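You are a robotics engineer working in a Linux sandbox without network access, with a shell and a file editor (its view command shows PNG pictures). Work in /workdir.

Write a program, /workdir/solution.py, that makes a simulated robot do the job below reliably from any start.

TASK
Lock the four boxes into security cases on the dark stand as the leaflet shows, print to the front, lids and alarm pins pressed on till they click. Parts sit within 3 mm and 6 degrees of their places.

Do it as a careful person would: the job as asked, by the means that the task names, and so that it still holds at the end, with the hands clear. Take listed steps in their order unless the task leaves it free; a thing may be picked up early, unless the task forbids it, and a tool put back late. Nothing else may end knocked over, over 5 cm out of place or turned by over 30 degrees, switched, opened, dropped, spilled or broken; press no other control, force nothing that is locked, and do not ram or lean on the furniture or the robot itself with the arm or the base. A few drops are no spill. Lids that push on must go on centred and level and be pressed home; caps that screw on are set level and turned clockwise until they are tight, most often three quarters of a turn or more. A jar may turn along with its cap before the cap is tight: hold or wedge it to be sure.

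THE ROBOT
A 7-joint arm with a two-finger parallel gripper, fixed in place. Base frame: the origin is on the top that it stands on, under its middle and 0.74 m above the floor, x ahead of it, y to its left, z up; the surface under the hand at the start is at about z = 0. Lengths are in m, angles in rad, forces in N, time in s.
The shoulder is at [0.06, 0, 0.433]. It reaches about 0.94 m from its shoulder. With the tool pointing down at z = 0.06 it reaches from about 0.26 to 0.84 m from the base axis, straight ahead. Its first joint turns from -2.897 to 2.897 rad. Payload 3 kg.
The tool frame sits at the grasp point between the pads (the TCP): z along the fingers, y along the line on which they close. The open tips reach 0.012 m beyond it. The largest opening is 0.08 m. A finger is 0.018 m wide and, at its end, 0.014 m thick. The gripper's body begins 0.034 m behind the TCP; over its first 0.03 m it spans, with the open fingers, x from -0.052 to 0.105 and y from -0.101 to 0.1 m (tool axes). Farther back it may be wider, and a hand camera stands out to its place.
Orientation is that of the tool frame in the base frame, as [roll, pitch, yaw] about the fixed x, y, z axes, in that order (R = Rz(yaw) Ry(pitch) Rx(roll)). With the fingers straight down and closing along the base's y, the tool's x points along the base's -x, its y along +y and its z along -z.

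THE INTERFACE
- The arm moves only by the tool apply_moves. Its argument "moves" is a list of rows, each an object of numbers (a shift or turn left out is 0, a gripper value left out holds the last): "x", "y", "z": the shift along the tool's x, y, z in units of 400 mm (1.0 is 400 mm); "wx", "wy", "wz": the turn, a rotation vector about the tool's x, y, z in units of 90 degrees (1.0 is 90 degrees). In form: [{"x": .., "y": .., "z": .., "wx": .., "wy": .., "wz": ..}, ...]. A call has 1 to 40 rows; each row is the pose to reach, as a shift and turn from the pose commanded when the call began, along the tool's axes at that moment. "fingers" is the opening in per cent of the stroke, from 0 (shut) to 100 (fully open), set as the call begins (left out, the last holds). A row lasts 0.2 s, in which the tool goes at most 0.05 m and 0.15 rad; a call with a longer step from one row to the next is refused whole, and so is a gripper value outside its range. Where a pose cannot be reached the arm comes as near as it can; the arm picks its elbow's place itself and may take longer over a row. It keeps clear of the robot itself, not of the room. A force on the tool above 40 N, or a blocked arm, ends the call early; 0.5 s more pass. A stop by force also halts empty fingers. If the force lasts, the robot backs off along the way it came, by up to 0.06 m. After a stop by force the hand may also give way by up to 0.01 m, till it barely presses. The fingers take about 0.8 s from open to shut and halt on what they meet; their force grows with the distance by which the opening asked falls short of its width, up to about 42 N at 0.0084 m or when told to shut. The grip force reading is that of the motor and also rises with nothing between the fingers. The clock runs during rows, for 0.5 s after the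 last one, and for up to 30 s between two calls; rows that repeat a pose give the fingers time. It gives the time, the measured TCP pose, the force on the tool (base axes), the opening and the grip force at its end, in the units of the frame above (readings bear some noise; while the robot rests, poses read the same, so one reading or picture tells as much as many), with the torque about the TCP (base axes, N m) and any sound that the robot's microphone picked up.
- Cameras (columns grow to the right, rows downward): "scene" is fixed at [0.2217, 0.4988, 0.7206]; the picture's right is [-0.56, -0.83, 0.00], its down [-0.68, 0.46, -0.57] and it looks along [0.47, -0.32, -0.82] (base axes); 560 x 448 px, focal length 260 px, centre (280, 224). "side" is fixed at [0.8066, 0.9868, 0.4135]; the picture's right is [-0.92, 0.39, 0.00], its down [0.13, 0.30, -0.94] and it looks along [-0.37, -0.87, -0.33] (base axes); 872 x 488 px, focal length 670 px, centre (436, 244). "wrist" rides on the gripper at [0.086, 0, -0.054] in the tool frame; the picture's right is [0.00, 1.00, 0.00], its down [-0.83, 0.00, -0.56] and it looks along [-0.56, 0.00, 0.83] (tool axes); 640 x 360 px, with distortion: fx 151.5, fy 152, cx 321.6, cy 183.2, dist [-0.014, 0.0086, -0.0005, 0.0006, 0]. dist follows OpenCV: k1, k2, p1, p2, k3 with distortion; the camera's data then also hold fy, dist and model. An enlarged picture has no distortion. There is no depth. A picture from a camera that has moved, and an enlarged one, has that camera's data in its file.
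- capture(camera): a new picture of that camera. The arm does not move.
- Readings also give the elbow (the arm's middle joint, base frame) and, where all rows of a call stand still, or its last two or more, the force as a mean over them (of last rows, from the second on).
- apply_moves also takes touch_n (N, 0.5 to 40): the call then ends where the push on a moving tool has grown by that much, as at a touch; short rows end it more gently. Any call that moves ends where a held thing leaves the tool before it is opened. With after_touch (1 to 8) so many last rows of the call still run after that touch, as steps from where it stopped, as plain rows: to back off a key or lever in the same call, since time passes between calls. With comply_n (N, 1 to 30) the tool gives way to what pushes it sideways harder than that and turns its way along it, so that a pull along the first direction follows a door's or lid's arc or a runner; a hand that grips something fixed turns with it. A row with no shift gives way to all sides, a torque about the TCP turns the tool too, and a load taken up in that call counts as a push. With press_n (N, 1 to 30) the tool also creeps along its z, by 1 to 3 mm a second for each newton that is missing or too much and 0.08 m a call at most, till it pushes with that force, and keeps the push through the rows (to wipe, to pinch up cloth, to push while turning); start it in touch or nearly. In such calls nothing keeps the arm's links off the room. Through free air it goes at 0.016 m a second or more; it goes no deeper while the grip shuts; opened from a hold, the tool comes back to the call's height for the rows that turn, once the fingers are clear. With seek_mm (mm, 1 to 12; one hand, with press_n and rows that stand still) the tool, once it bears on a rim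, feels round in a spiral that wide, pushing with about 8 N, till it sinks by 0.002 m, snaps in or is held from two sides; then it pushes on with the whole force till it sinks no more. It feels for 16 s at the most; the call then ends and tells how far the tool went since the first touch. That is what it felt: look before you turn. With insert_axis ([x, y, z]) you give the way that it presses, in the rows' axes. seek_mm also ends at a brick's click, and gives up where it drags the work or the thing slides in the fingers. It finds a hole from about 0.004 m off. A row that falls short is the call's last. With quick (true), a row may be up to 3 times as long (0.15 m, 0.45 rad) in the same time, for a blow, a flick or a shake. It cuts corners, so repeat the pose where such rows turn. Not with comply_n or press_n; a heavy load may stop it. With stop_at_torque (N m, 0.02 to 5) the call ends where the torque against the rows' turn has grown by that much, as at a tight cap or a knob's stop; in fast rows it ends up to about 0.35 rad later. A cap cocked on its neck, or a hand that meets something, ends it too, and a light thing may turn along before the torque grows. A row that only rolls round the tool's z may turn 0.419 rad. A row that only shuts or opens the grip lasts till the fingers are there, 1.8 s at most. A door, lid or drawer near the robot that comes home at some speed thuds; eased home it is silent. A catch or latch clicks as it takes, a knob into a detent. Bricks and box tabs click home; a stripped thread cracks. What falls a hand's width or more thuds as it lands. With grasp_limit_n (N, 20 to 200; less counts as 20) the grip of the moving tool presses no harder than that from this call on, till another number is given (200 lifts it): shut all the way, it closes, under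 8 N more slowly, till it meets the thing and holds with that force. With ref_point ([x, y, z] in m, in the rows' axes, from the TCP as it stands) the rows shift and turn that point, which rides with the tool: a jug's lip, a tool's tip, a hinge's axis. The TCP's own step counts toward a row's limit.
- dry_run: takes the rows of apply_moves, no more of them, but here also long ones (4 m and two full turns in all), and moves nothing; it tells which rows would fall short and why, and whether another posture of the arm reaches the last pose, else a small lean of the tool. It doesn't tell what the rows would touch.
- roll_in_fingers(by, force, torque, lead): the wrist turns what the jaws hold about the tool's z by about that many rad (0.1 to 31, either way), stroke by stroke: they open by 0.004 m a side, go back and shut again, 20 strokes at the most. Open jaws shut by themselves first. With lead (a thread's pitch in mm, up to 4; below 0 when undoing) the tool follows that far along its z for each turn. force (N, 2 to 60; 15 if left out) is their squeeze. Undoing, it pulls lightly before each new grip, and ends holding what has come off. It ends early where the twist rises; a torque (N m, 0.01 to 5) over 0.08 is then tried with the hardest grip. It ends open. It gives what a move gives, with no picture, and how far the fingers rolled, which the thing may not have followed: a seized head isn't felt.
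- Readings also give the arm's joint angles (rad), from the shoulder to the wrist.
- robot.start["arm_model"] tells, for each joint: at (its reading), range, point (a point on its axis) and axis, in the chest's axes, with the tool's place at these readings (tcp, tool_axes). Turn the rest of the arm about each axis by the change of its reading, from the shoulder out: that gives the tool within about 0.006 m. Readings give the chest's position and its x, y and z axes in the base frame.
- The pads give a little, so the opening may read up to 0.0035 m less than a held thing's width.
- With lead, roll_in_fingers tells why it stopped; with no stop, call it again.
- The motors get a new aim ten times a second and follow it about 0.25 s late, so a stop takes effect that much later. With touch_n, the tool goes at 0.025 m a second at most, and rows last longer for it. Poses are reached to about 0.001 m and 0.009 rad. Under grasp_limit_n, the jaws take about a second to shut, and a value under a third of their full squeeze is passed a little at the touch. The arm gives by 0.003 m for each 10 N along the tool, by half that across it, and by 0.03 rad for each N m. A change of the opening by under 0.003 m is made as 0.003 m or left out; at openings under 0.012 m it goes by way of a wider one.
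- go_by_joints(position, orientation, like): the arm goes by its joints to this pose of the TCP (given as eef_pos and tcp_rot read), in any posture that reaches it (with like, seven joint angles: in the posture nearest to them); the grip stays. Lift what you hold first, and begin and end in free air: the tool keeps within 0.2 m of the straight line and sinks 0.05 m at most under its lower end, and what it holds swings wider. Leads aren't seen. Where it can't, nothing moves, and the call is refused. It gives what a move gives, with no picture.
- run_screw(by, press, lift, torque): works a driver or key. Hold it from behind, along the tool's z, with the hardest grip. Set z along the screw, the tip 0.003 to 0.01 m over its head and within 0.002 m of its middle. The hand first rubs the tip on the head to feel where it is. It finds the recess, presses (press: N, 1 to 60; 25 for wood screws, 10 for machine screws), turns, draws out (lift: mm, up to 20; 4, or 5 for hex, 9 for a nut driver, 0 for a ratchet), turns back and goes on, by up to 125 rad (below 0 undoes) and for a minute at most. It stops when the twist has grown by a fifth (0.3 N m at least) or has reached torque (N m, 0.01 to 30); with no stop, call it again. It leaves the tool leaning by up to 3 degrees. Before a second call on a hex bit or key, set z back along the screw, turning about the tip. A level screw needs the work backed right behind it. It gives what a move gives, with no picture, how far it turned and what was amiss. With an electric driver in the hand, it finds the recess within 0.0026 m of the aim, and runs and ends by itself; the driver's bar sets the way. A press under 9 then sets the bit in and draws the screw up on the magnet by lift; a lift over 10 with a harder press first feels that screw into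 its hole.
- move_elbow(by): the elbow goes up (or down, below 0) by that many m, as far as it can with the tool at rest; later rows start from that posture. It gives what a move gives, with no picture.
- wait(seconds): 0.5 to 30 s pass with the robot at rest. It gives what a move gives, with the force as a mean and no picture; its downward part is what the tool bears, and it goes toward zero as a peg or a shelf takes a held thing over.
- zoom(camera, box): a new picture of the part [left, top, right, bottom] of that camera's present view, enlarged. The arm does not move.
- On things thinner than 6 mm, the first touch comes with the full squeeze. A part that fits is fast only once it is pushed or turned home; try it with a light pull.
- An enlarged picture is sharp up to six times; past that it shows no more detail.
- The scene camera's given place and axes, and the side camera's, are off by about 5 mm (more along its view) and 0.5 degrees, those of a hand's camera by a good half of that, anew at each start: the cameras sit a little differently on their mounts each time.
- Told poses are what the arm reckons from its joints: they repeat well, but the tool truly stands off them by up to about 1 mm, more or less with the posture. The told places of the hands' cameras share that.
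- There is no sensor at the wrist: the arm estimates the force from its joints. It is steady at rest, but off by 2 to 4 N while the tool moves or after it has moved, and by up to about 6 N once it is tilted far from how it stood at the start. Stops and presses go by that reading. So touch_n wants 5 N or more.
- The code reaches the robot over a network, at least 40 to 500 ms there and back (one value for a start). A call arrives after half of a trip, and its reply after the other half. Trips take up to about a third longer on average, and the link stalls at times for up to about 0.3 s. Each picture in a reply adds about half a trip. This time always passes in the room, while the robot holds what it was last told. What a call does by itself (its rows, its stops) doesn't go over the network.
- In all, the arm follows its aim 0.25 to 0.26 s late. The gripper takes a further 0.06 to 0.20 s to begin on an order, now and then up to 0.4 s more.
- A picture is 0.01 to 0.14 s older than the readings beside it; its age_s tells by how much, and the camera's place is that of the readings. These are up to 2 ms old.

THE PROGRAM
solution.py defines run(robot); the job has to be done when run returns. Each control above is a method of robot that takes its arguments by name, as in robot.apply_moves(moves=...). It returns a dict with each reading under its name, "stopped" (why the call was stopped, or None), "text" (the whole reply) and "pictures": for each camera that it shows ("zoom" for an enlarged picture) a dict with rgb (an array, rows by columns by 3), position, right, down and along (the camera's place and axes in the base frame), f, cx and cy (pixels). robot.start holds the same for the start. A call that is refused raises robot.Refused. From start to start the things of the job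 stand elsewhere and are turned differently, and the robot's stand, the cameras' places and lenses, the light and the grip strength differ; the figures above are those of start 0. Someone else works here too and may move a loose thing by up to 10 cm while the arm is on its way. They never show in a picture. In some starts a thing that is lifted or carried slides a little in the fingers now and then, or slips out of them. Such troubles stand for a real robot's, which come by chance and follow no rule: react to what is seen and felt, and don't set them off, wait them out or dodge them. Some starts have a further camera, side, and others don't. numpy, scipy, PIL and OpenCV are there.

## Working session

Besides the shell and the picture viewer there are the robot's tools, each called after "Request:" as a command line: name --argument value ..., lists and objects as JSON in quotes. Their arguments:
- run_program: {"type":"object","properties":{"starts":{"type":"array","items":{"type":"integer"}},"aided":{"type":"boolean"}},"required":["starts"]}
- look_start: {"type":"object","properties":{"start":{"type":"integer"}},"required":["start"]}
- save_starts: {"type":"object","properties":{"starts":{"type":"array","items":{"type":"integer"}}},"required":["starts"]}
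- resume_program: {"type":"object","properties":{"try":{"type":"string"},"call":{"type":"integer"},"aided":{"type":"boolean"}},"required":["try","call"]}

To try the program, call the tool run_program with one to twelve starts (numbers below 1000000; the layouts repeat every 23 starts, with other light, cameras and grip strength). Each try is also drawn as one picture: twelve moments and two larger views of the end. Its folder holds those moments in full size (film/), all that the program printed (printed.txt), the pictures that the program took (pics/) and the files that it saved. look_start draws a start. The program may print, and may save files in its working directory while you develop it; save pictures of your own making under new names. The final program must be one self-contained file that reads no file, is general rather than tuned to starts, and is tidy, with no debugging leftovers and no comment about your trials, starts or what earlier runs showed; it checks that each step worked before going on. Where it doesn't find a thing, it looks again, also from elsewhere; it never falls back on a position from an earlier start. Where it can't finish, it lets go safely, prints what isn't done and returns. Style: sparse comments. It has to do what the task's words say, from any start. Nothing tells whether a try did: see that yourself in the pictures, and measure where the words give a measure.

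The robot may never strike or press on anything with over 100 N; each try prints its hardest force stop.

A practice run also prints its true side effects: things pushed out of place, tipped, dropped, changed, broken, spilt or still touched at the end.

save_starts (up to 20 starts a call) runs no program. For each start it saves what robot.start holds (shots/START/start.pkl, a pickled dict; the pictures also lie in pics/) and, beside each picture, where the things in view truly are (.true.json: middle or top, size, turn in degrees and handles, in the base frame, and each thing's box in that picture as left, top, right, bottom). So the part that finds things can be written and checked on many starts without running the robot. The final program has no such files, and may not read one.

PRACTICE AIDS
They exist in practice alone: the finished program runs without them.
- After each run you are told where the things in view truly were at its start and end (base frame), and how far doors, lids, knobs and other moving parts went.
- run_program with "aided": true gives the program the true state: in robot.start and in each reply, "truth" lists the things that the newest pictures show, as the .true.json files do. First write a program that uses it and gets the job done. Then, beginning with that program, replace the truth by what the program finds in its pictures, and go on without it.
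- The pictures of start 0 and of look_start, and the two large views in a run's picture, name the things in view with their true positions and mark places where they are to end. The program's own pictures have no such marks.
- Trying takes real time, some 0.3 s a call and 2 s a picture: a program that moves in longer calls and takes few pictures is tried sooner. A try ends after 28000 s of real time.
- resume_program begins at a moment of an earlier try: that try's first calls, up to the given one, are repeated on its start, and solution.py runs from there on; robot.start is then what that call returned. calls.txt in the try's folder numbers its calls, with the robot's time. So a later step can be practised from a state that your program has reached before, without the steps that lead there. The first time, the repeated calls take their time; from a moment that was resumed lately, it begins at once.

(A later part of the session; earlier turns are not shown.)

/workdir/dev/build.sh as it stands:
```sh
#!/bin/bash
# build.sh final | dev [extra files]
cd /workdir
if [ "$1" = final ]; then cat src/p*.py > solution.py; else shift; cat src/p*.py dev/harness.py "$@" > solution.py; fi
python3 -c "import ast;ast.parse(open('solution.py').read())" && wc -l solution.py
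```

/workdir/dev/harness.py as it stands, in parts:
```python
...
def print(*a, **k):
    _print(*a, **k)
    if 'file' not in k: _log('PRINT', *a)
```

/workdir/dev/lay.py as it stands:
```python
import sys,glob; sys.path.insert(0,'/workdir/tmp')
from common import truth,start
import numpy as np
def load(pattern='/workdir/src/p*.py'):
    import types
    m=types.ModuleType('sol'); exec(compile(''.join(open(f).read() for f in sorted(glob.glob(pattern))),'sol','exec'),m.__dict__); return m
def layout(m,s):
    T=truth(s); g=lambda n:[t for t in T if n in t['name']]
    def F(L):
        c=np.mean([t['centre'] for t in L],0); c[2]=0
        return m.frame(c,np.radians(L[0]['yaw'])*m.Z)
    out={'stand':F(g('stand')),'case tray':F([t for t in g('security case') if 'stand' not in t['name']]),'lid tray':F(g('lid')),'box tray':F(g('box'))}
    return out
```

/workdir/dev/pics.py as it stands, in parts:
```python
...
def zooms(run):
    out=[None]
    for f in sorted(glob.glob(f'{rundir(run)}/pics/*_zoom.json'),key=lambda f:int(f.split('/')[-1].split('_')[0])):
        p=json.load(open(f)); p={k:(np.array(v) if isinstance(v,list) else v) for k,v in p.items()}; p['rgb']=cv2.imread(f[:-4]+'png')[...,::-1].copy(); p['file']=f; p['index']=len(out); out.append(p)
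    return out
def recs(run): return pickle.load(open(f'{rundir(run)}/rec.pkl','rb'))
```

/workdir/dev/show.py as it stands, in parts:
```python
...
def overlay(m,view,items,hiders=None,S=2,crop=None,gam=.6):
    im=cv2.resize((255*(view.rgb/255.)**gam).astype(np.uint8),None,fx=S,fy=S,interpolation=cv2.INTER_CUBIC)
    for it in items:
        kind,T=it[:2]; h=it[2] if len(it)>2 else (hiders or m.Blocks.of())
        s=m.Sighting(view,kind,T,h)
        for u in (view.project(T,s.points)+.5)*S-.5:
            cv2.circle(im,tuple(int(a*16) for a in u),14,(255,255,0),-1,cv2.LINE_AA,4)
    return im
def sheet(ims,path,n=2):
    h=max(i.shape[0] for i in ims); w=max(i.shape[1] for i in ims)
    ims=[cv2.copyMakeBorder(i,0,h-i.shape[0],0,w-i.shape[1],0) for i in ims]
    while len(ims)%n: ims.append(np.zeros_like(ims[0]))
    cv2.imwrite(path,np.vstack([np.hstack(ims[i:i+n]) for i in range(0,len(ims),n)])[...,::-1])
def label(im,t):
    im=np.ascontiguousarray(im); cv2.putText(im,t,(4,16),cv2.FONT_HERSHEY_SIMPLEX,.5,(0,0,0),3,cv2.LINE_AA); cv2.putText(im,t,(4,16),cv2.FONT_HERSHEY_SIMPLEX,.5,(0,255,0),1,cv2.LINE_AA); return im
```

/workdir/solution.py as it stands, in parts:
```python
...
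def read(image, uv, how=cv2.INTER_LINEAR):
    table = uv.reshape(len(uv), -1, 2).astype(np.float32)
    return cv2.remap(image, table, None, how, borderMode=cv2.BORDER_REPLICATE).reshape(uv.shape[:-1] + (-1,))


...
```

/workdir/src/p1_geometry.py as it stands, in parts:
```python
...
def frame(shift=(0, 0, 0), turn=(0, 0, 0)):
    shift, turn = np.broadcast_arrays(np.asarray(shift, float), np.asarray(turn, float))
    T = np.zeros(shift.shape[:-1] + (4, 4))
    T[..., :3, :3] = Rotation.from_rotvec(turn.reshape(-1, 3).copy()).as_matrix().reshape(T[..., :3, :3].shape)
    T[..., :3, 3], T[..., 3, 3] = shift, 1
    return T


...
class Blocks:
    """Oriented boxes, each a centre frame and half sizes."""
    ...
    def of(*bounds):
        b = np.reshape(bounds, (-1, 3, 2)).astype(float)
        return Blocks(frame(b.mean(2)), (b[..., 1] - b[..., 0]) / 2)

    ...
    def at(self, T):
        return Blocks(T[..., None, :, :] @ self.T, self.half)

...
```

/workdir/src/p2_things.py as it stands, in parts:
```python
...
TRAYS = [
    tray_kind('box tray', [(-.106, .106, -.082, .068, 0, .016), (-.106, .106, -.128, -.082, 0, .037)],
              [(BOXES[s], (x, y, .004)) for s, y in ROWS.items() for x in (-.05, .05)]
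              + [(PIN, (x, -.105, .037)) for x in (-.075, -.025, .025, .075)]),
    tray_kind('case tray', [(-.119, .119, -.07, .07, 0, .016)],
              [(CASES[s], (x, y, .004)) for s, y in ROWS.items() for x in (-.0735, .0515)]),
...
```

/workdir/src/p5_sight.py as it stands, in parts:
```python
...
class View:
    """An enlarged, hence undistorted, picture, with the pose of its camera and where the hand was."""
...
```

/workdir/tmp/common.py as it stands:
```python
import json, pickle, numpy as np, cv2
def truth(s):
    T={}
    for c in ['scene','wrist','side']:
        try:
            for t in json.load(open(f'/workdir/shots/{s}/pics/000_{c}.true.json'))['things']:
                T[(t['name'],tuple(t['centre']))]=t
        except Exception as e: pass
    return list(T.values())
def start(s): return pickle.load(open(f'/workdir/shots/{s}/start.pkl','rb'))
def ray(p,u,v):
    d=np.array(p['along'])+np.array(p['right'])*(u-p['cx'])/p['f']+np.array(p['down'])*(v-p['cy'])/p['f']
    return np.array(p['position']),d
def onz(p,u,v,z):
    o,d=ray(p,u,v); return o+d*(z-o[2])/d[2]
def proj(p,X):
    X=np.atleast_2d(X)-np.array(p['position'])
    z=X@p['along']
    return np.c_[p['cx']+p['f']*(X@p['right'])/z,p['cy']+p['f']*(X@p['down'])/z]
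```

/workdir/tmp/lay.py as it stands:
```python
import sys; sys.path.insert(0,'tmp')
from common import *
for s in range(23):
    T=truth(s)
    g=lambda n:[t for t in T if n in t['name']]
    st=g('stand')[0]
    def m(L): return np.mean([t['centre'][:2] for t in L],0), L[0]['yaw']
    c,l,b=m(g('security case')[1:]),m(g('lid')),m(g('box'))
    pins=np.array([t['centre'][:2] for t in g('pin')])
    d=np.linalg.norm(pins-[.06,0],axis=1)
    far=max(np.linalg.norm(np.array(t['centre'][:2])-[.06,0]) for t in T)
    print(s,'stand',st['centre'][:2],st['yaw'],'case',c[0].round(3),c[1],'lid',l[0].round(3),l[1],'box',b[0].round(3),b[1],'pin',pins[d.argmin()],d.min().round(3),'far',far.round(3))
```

View /workdir/runs/036_start71/film.png

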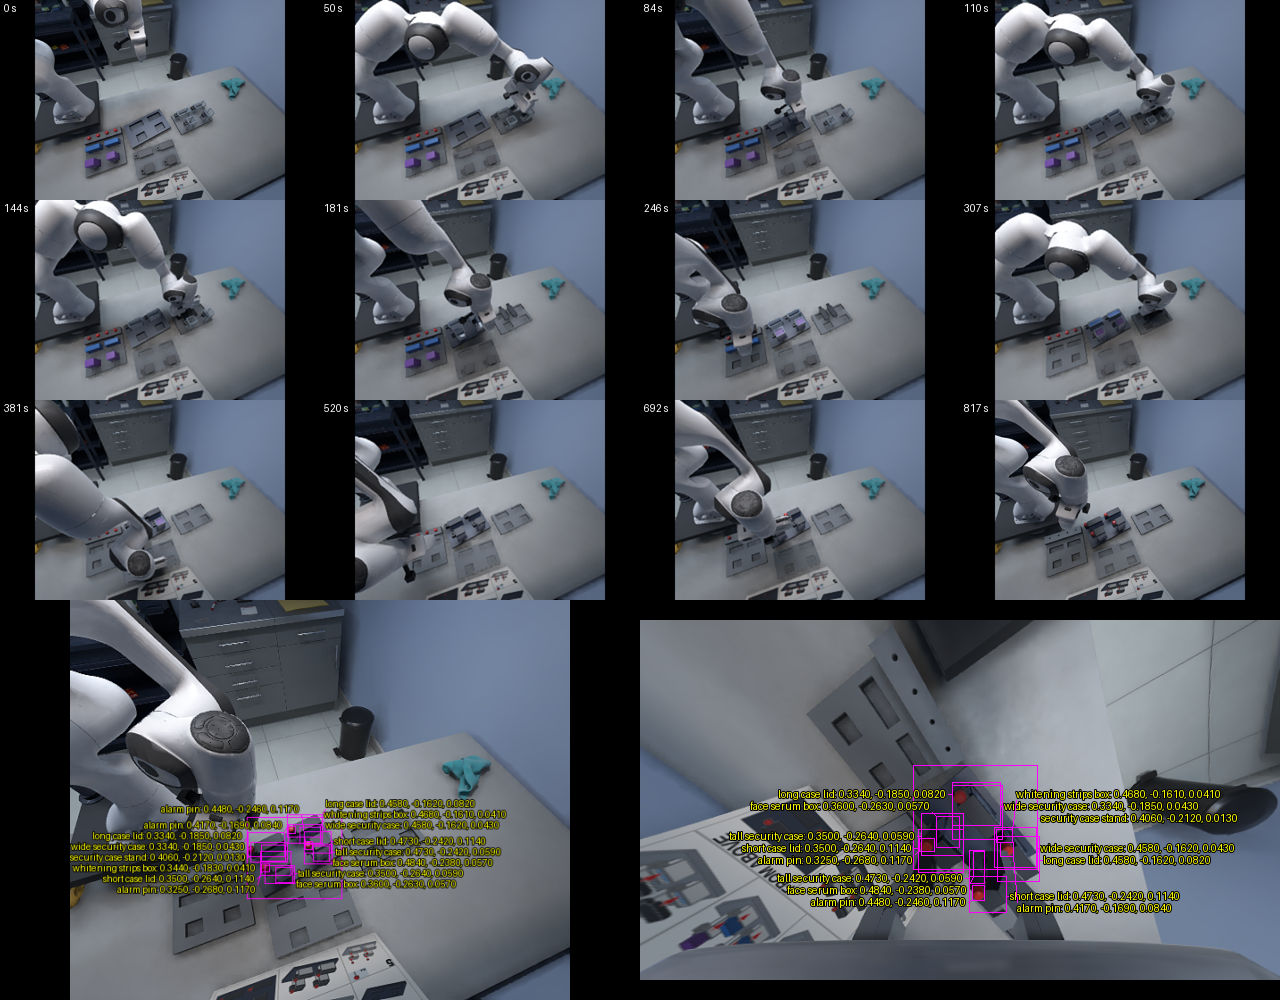

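```bash
cd /workdir/dev && sed -n '263,272p;91,98p' ../runs/036_start71/log.txt | cut -c1-200; cat ../runs/032_start71/pics/000_wrist.json 2>/dev/null || ls ../runs/032_start71/pics | head; cat ../runs/032_start113/pics/000_wrist.json; echo; cat > t51.py <<'E'
from lay import *; from pics import *; from show import *
m=load(); np.set_printoptions(suppress=True,linewidth=200,precision=1)
run='036_start71'; Zs=zooms(run); R=recs(run); corr=R[-1]['correction']
tray=m.TRAYS[0]; T=m.frame((.145,-.285,0),np.radians(-180)*m.Z); ims=[]
for i in (8,24,39,48):
    v=m.View(Zs[i],corr); print(i,v.T[:3,3]*1e3,v.f,v.centre)
    L=[(tray,T,m.Blocks.of())]+[(k,T@m.frame(s),tray.solids.at(T)) for k,s in tray.parts[4:]]
    ims.append(label(overlay(m,v,L,S=1),str(i)))
sheet(ims,'/workdir/tmp/a.png',2)
E
python3 t51.py
```

```text
pick pin cost 0.97 tcp [ 0.  0. 16.] x [ 0.44 -0.86 -0.24]
  #43 t554 swing [ 175. -176.  138.] [-0.6  0.4 -0.6  2.8 -2.4 -0.3 -1.7] dq 0.02 w0.0
  #44 t555 n1 z137.5 o31  [-0.1  0.3  0.2 -2.3  1.   0.7] F [-0.  1.  1.] w31.0
  see[22] pin 0.68 [-4.2  3.   0.3  0.3  0.5 -1.1] f603 [ 173.7 -173.    36.8] 49.4
  #46 t556 n4 z82.8 o31  [-0.4 -0.5  0.2 -5.3  2.1  2.1] F [ 0.  1. -0.] w31.0
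  #47 EXTRA stopped in row 6: the force on the tool changed by as much as was asked; the commanded pose now lies on the row's line, as far along as the tool got ["stopped in row 6: the force on the to
  #47 t558 n6 z52.9  FAIL [ 0.2  0.4  1.8 -4.3  1.9  2. ] F [-1.  0.  1.] w31.0 9
  #48 t560 n1 z54.7 o0  [-0.1 -1.2  0.3  6.8 -1.6  1.5] F [-0. -0.  1.] w17.6
pick pin cost 0.92 tcp [ 0. -0. 16.] x [-0.97  0.    0.24]
  #149 t792 swing [ 224. -179.  138.] [-0.   0.2 -0.6  2.9  2.1  0.3  0.5] dq 0.02 w0.0
  #150 t794 n1 z138.1 o31  [-0.2 -0.1  0.1 -1.5 -1.7 -0.4] F [-1.  0.  2.] w31.0
  see[48] pin 0.91 [ 9.1 -4.  -0.1  0.  -0.   0. ] f603 [ 215.4 -175.    36.7] 180.0
  #152 t795 n4 z73.0 o31  [-0.1 -0.4 -0.1 -3.5 -1.7 -0.8] F [-2.  0.  1.] w31.0
  #153 EXTRA stopped in row 4: the force on the tool changed by as much as was asked; the commanded pose now lies on the row's line, as far along as the tool got ["stopped in row 4: the force on the t
  #153 t797 n4 z53.0  FAIL [-0.4 -0.   0.6 -3.5 -1.7 -0.8] F [ 0. -0.  1.] w31.0 9
  #154 t798 n1 z53.6 o0  [ 0.  0.  0.  0. -0.  0.] F [ 0. -0.  1.] w17.3
put 
  #155 t800 n6 z161.6   [ 1.  -0.5  0.1  0.   0.   2. ] F [0. 0. 0.] w17.3
{"position": [0.3803, 0.0609, 0.3987], "right": [0.0014, 1.0, 0.0055], "down": [0.8231, -0.0043, 0.5679], "along": [0.568, 0.0038, -0.8231], "f": 151.5, "cx": 321.6, "cy": 183.2, "fy": 152.0, "dist": [-0.014, 0.0086, -0.0005, 0.0006, 0], "model": "radial", "age_s": 0.027}{"position": [-0.042, 0.445, 0.3391], "right": [0.001, 1.0, 0.0026], "down": [0.8275, -0.0024, 0.5614], "along": [0.5614, 0.0016, -0.8275], "f": 151.5, "cx": 321.6, "cy": 183.2, "fy": 152.0, "dist": [-0.014, 0.0086, -0.0005, 0.0006, 0], "model": "radial", "age_s": 0.029}
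8 [ 144.7 -151.8  185.2] 601.0 [322.1  -7.8]
24 [ 108.3 -139.   205.3] 601.5 [322.3  17.6]
39 [  70.9 -137.   199.8] 601.0 [319.1  10.1]
48 [ 296.2 -180.2  207.8] 602.7 [321.4 148. ]
```

View /workdir/tmp/a.png

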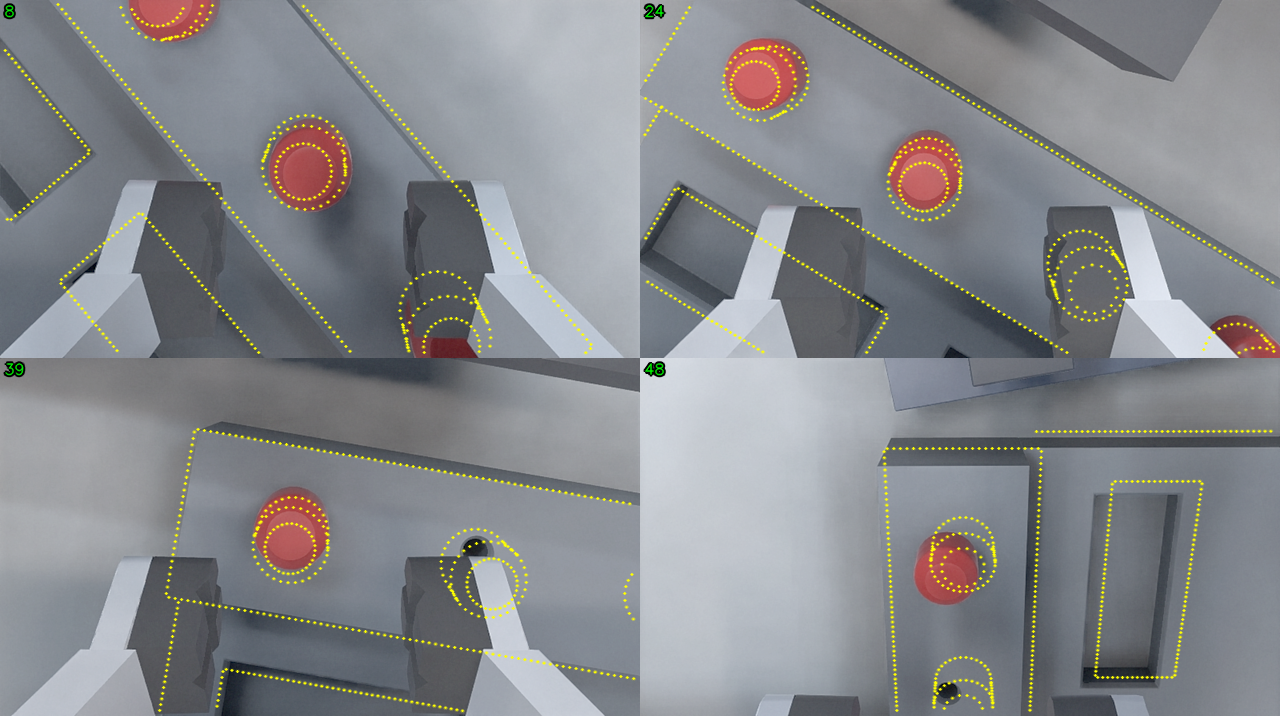

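```bash
cd /workdir && cp -r src bak/src_0210 && dev/build.sh final && awk 'length>120' solution.py | wc -l; awk 'length>130' solution.py | wc -l; awk 'length>140' solution.py | wc -l; python3 -m pyflakes solution.py 2>&1 | head; python3 -m black --version; python3 -m yapf --version; python3 -m autopep8 --version; python3 - <<'E'
import ast,re,collections
s=open('/workdir/solution.py').read(); t=ast.parse(s)
names=collections.Counter(re.findall(r'[A-Za-z_]\w*',s))
for n in ast.walk(t):
    if isinstance(n,(ast.FunctionDef,ast.ClassDef)) and names[n.name]<2: print('unused def',n.name)
    if isinstance(n,ast.Name) and isinstance(n.ctx,ast.Store) and names[n.id]<2: print('unused name',n.id,n.lineno)
    if isinstance(n,ast.Attribute) and isinstance(n.ctx,ast.Store) and len(re.findall(r'\.'+n.attr+r'\b',s))<2: print('unused attr',n.attr,n.lineno)
for f in ast.walk(t):
    if isinstance(f,ast.FunctionDef):
        loads={n.id for n in ast.walk(f) if isinstance(n,ast.Name) and isinstance(n.ctx,ast.Load)}
        for n in ast.walk(f):
            if isinstance(n,ast.Name) and isinstance(n.ctx,ast.Store) and n.id not in loads and n.id!='_': print('unused local',f.name,n.id)
        for a in f.args.args:
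            if a.arg not in loads and a.arg!='self': print('unused arg',f.name,a.arg)
E
awk 'length>120 {print FILENAME":"FNR": "$0}' src/p*.py | sed 's|src/||' | cut -c1-210
```

```text
1888 solution.py
61
20
7
python3.13: No module named pyflakes
p2_things.py:40:         self.name, self.zones, self.rests, self.rounds, self.hue, self.patches = name, zones, rests, rounds, hue, patches
p2_things.py:42:         self.tops = self.edges[self.edges[..., 2].min(1) > self.edges[..., 2].max(initial=0) - (.0035 if rounds else .002)]
p2_things.py:66:     return Kind(size + ' case', edges, [block] + posts + [r + (h - WALL, h) for r in rim], [body, block], zones, (Z, X, Y, -Y))
p2_things.py:75:     patches = Blocks.of(*[(-w, w, -b - .002, .002 - b, z0, z1) for w, z0, z1 in lines], (-.016, .016, b - .002, b + .002, .007, .025))
p2_things.py:76:     return Kind(size + ' box', cuboid(*seen), [seen], [body], [(body, (0, 1, 2), (.012, .0095))], (Z, X, -X, Y, -Y), hue=hue, patches=patches)
p2_things.py:84:     edges = cuboid(*seen) + cuboid(*tab) + cuboid(*plug) + circle(a + HOLE_OUT, CAP, .0048) + circle(a + HOLE_OUT, 0, .003)
p2_things.py:85:     zones = [(cap, (1,), (.012,)), (tab, (1,), (.012,)), ((-a,) + tab[1:], (0,), (.012,)), (plug[:5] + (CAP,), (2,), (.012,))]
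p2_things.py:109:         solids += [(x0, x1, done, row[0], 0, top)] + [(*cuts[k:k + 2], row[0] - .001, row[1] + .001, 0, top) for k in range(0, len(cuts), 2)]
p2_things.py:120:         edges += ring(*pockets[-1][:4], STAND_TOP) + ring(x - a + .002, x + a - .002, y - b + .002, y + b - .002, STAND_TOP - .003)
p3_arm.py:70:     last, bend, flip = (g.ravel() for g in np.meshgrid(np.arange(LIMITS[6, 0] + .1, LIMITS[6, 1], step), (1, -1), (1, -1)))
p3_arm.py:76:         q4 = np.arctan2(k1, k0) + np.arccos((dot(span, span) - UPPER ** 2 - FORE ** 2 - 2 * KNEE ** 2) / 2 / np.hypot(k0, k1))
p3_arm.py:79:         q6 = np.arctan2(dot(span, out), dot(span, z)) + bend * np.arccos(along[..., 0] / np.hypot(dot(span, out), dot(span, z)))
p4_grips.py:67:         cost = (tilt ** 2 + (lever / .05) ** 2 + 3 * np.maximum(-tools[..., 2, 0] - .3, 0)) / 2 + squeeze(1.15 - tilt, 0, .15)
p4_grips.py:90:     return squeeze(body, .003, .012) + .3 * squeeze(tips, .0008, .0015) + .5 * squeeze(HAND.at(T).gap(PLATE), .016, .025)
p5_sight.py:29:         profile = np.mean([read(self.image, line + k * along[:, None], cv2.INTER_CUBIC) for k in (-3, -1.5, 0, 1.5, 3)], 0)
p5_sight.py:46:     tensor = cv2.GaussianBlur(np.dstack([dot(gx, gx) - dot(gy, gy), 2 * dot(gx, gy), dot(gx, gx) + dot(gy, gy)]), (0, 0), .7)
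p5_sight.py:60:     return edges[which, 0] + run[which] * np.concatenate([(np.arange(n) + .5) / n for n in counts])[:, None], unit(run[which])
p5_sight.py:176:                       ((.008, .0081, back), (-.008, .0081, back)), ((near, .0098, tip), (near, .0132, tip))]) + width / 2 * Y
p6_hunt.py:39:         hue, self.vivid, _ = cv2.split(cv2.cvtColor(cv2.GaussianBlur(view.rgb.astype(np.float32), (0, 0), .8), cv2.COLOR_RGB2HSV))
p6_hunt.py:42:             self.tint = (np.abs((hue - kind.hue[0] + 180) % 360 - 180) < 24) * ((self.vivid - kind.hue[1]) / .17).clip(0, 1) * (1 - .6 * twins)
p6_hunt.py:73:                 inked, vivid = kind.patches.distances(points).min(1) < 0, read(self.vivid, view.project(T, points))[:, 0]
p6_hunt.py:85:         hidden = [hiders.hide(eye, level.reshape(-1, 3), .003).reshape(level.shape[:2]) for level in cells[::2, ::2, ::2]]
p6_hunt.py:96:             layers.append(np.take_along_axis(found, np.rint(angle * BINS / np.pi).astype(int)[..., None] % BINS, -1)[..., 0])
p6_hunt.py:106:     k = np.meshgrid(np.arange(levels + 2 * rim + levels % 2), np.arange(n) - n // 2, np.arange(n) - n // 2, indexing='ij')
p6_hunt.py:113:     body = place(kind.hull.T[0], kind.hull.half[0] * .5 * directions(1)[np.abs(directions(1)).min(1) > .5] * 3 ** .5).repeat(2, 0)
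p6_hunt.py:125:             layers = np.r_[np.abs(along @ T[:3, :3].T @ ways.T).argmax(1), [-1] * (len(points) - len(along))].astype(int)
p6_hunt.py:174:     changes = np.concatenate([FLIPS[1:], frame(np.r_[np.eye(3), -np.eye(3)] * .0035), frame(turn=np.r_[np.eye(3), -np.eye(3)] * .15)])
p7_motion.py:93:         self.clicks += any(word in line for line in reply['text'].splitlines() if line.startswith('heard') for word in ('click', 'snap'))
p7_motion.py:152:         goals = [T for T in frame(np.linspace(0, height * way, 6)[1:]) @ self.aim if q is not None and (q := track(T, q)) is not None]
p8_scene.py:66:         middle = frame(np.mean([t.T[:3, 3] for t in roots], 0), np.angle(sum(np.exp(1j * yaw_of(t.T)) for t in roots)) * Z)
p8_scene.py:73:         return place(self.wall, np.array([(x, y, 0) for x in np.arange(-.5, .501, step) for y in np.arange(-.1, -.65, -step)]))
p8_scene.py:94:         low, high = (uv - lens['f'] * margin / depth).min(0).clip(0, size), (uv + lens['f'] * margin / depth).max(0).clip(0, size)
p8_scene.py:104:         """Takes the hand camera to where it sees these points from near by, and from another side than the earlier views."""
p8_scene.py:106:         for yaw, tilt, distance in itertools.product(np.arange(12) * np.pi / 6, np.arange(-.9, .6, .24), (.16, .22, .3, .4, .5, .6)):
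p8_scene.py:112:             missed = (np.abs(slope[:, 0]) > 1.5) | (slope[:, 1] < -1.1) | (slope[:, 1] > .35) | hiders.hide(camera[:3, 3], points + .003 * Z)
p8_scene.py:113:             repeated = sum(6 * max(side @ unit(v.T[:3, 3] - middle) - .8, 0) + .4 * max(1.6 - apart(v.T, camera)[1], 0) for v in earlier)
p8_scene.py:144:         return part.seat is not self.stand or locate(view, part.kind, part.T, SEATED, self.hiders(view, part))[1] > FAINT
p8_scene.py:147:         """Brings the pose of the part in the fingers up to date; it counts as unmoved unless another fits better by the trust."""
p8_scene.py:152:         fits = [locate(view, kind, expected, FIRM, hiders, tool)] + [locate(view, kind, T, SLID, hiders, tool) for T in leans]
p8_scene.py:153:         merits = [score - .3 * apart(T, expected)[1] + (2 * clues.contrast(kind, T) if kind.patches else 0) for T, score in fits]
p8_scene.py:168:             x = adjust(sightings, lambda x: [T @ frame(x[:3], x[3:])] * len(sightings), np.array(RESTING) / 2, np.zeros(6))
p8_scene.py:181:         sightings = [Sighting(near, marks, pads, nothing)] + [Sighting(v, STAND, seen, self.hiders(v, self.stand)) for v in views]
p8_scene.py:216:             return score + sum(max(s - .3, 0) for S, s in fits if S is not T and (np.array(apart(S, T)) < (.03, .1)).all())
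p8_scene.py:281:                         if self.seek(root, [self.look(self.corners(family), reach)], root.T[:3, 3], reach, swing) < SEEN:
p8_scene.py:285:                 todo = [t for t in todo if not (t in family and (self.stays(view, t) if t.fitted else self.find(view, t)))]
p9_job.py:37:         return (np.linalg.norm(D[:2, 3]) < .004 and abs(D[2, 3]) < (self.depth + .002 if self.press else .005 if self.slide else .0035)
p9_job.py:38:                 and np.arccos(min(D[2, 2], 1)) < (.14 if self.press else .06) and (self.kind is PIN or abs(yaw_of(D)) < .1))
p9_job.py:49:         self.part, self.step, self.cost, self.width, self.opening = part, step, total[g], grips.width[g], grips.opening[g]
p9_job.py:71:             return [Step(kind, lid, frame((a + HOLE_OUT, 0, CAP)), SHANK, True) for size, (a, _, _) in HALVES.items() for lid in fitted(LIDS[size])]
p9_job.py:74:             return [Step(kind, self.scene.stand, frame((x, ROWS[size], POCKET_FLOOR)), STAND_TOP - POCKET_FLOOR, True) for x in COLUMNS]
p9_job.py:97:             best = min(([table[i][j] for i, j in pairs] for pairs in pairings), key=lambda plans: sum(min(p.cost, 100) ** 2 for p in plans))
p9_job.py:148:         """A plan that sets a part down so that it is easier to take to these steps, unless the direct plan is as good."""
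p9_job.py:160:                 onward = min((row[0].cost for row in self.imagine([part], [later], steps, 4)), default=0) if steps else 0
p9_job.py:179:         """Sets aside, on the emptied side of the case tray, the wide lids that the tall cases would leave no room to take."""
p9_job.py:182:         steps = [Step(kind, t, frame(HALVES['wide'][2] * Z), PLUG, True) for t in scene.things if t.kind is CASES['wide'] and t.fitted]
p9_job.py:183:         spots = [Step(kind, tray, frame((x, -.035, .016 + PLUG), yaw * Z)) for x in (.1, .04, -.02, -.08) for yaw in (np.pi / 2, -np.pi / 2)]
p9_job.py:201:         """If a pin's place is too near the robot's trunk for the hand, a plan that slides the empty stand out a little."""
p9_job.py:213:         cost = 300 * lack(goals) + squeeze(gaps, .005, .015) + np.where(x * x + y * y < 1.3, x * x + y * y + turn * turn, np.inf)[:, 0] / 2
p9_job.py:215:         plan = Plan(stand, step, grips, *[grips.rate(T, HOVER, scene.room(stand), np.inf) for T in (stand.T, step.home())])
p9_job.py:346:         if not (any(scene.find(view, part, spread) and step.holds(part) for spread in (SNUG, PLACED)) if step.final else scene.find(view, part)):
p9_job.py:451:         counts = {kind.name: (4 if kind is PIN else 2) - sum(t.kind is kind and t.fitted for t in self.scene.things) for kind in ORDER}
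python3.13: No module named black
python3.13: No module named yapf
python3.13: No module named autopep8
```

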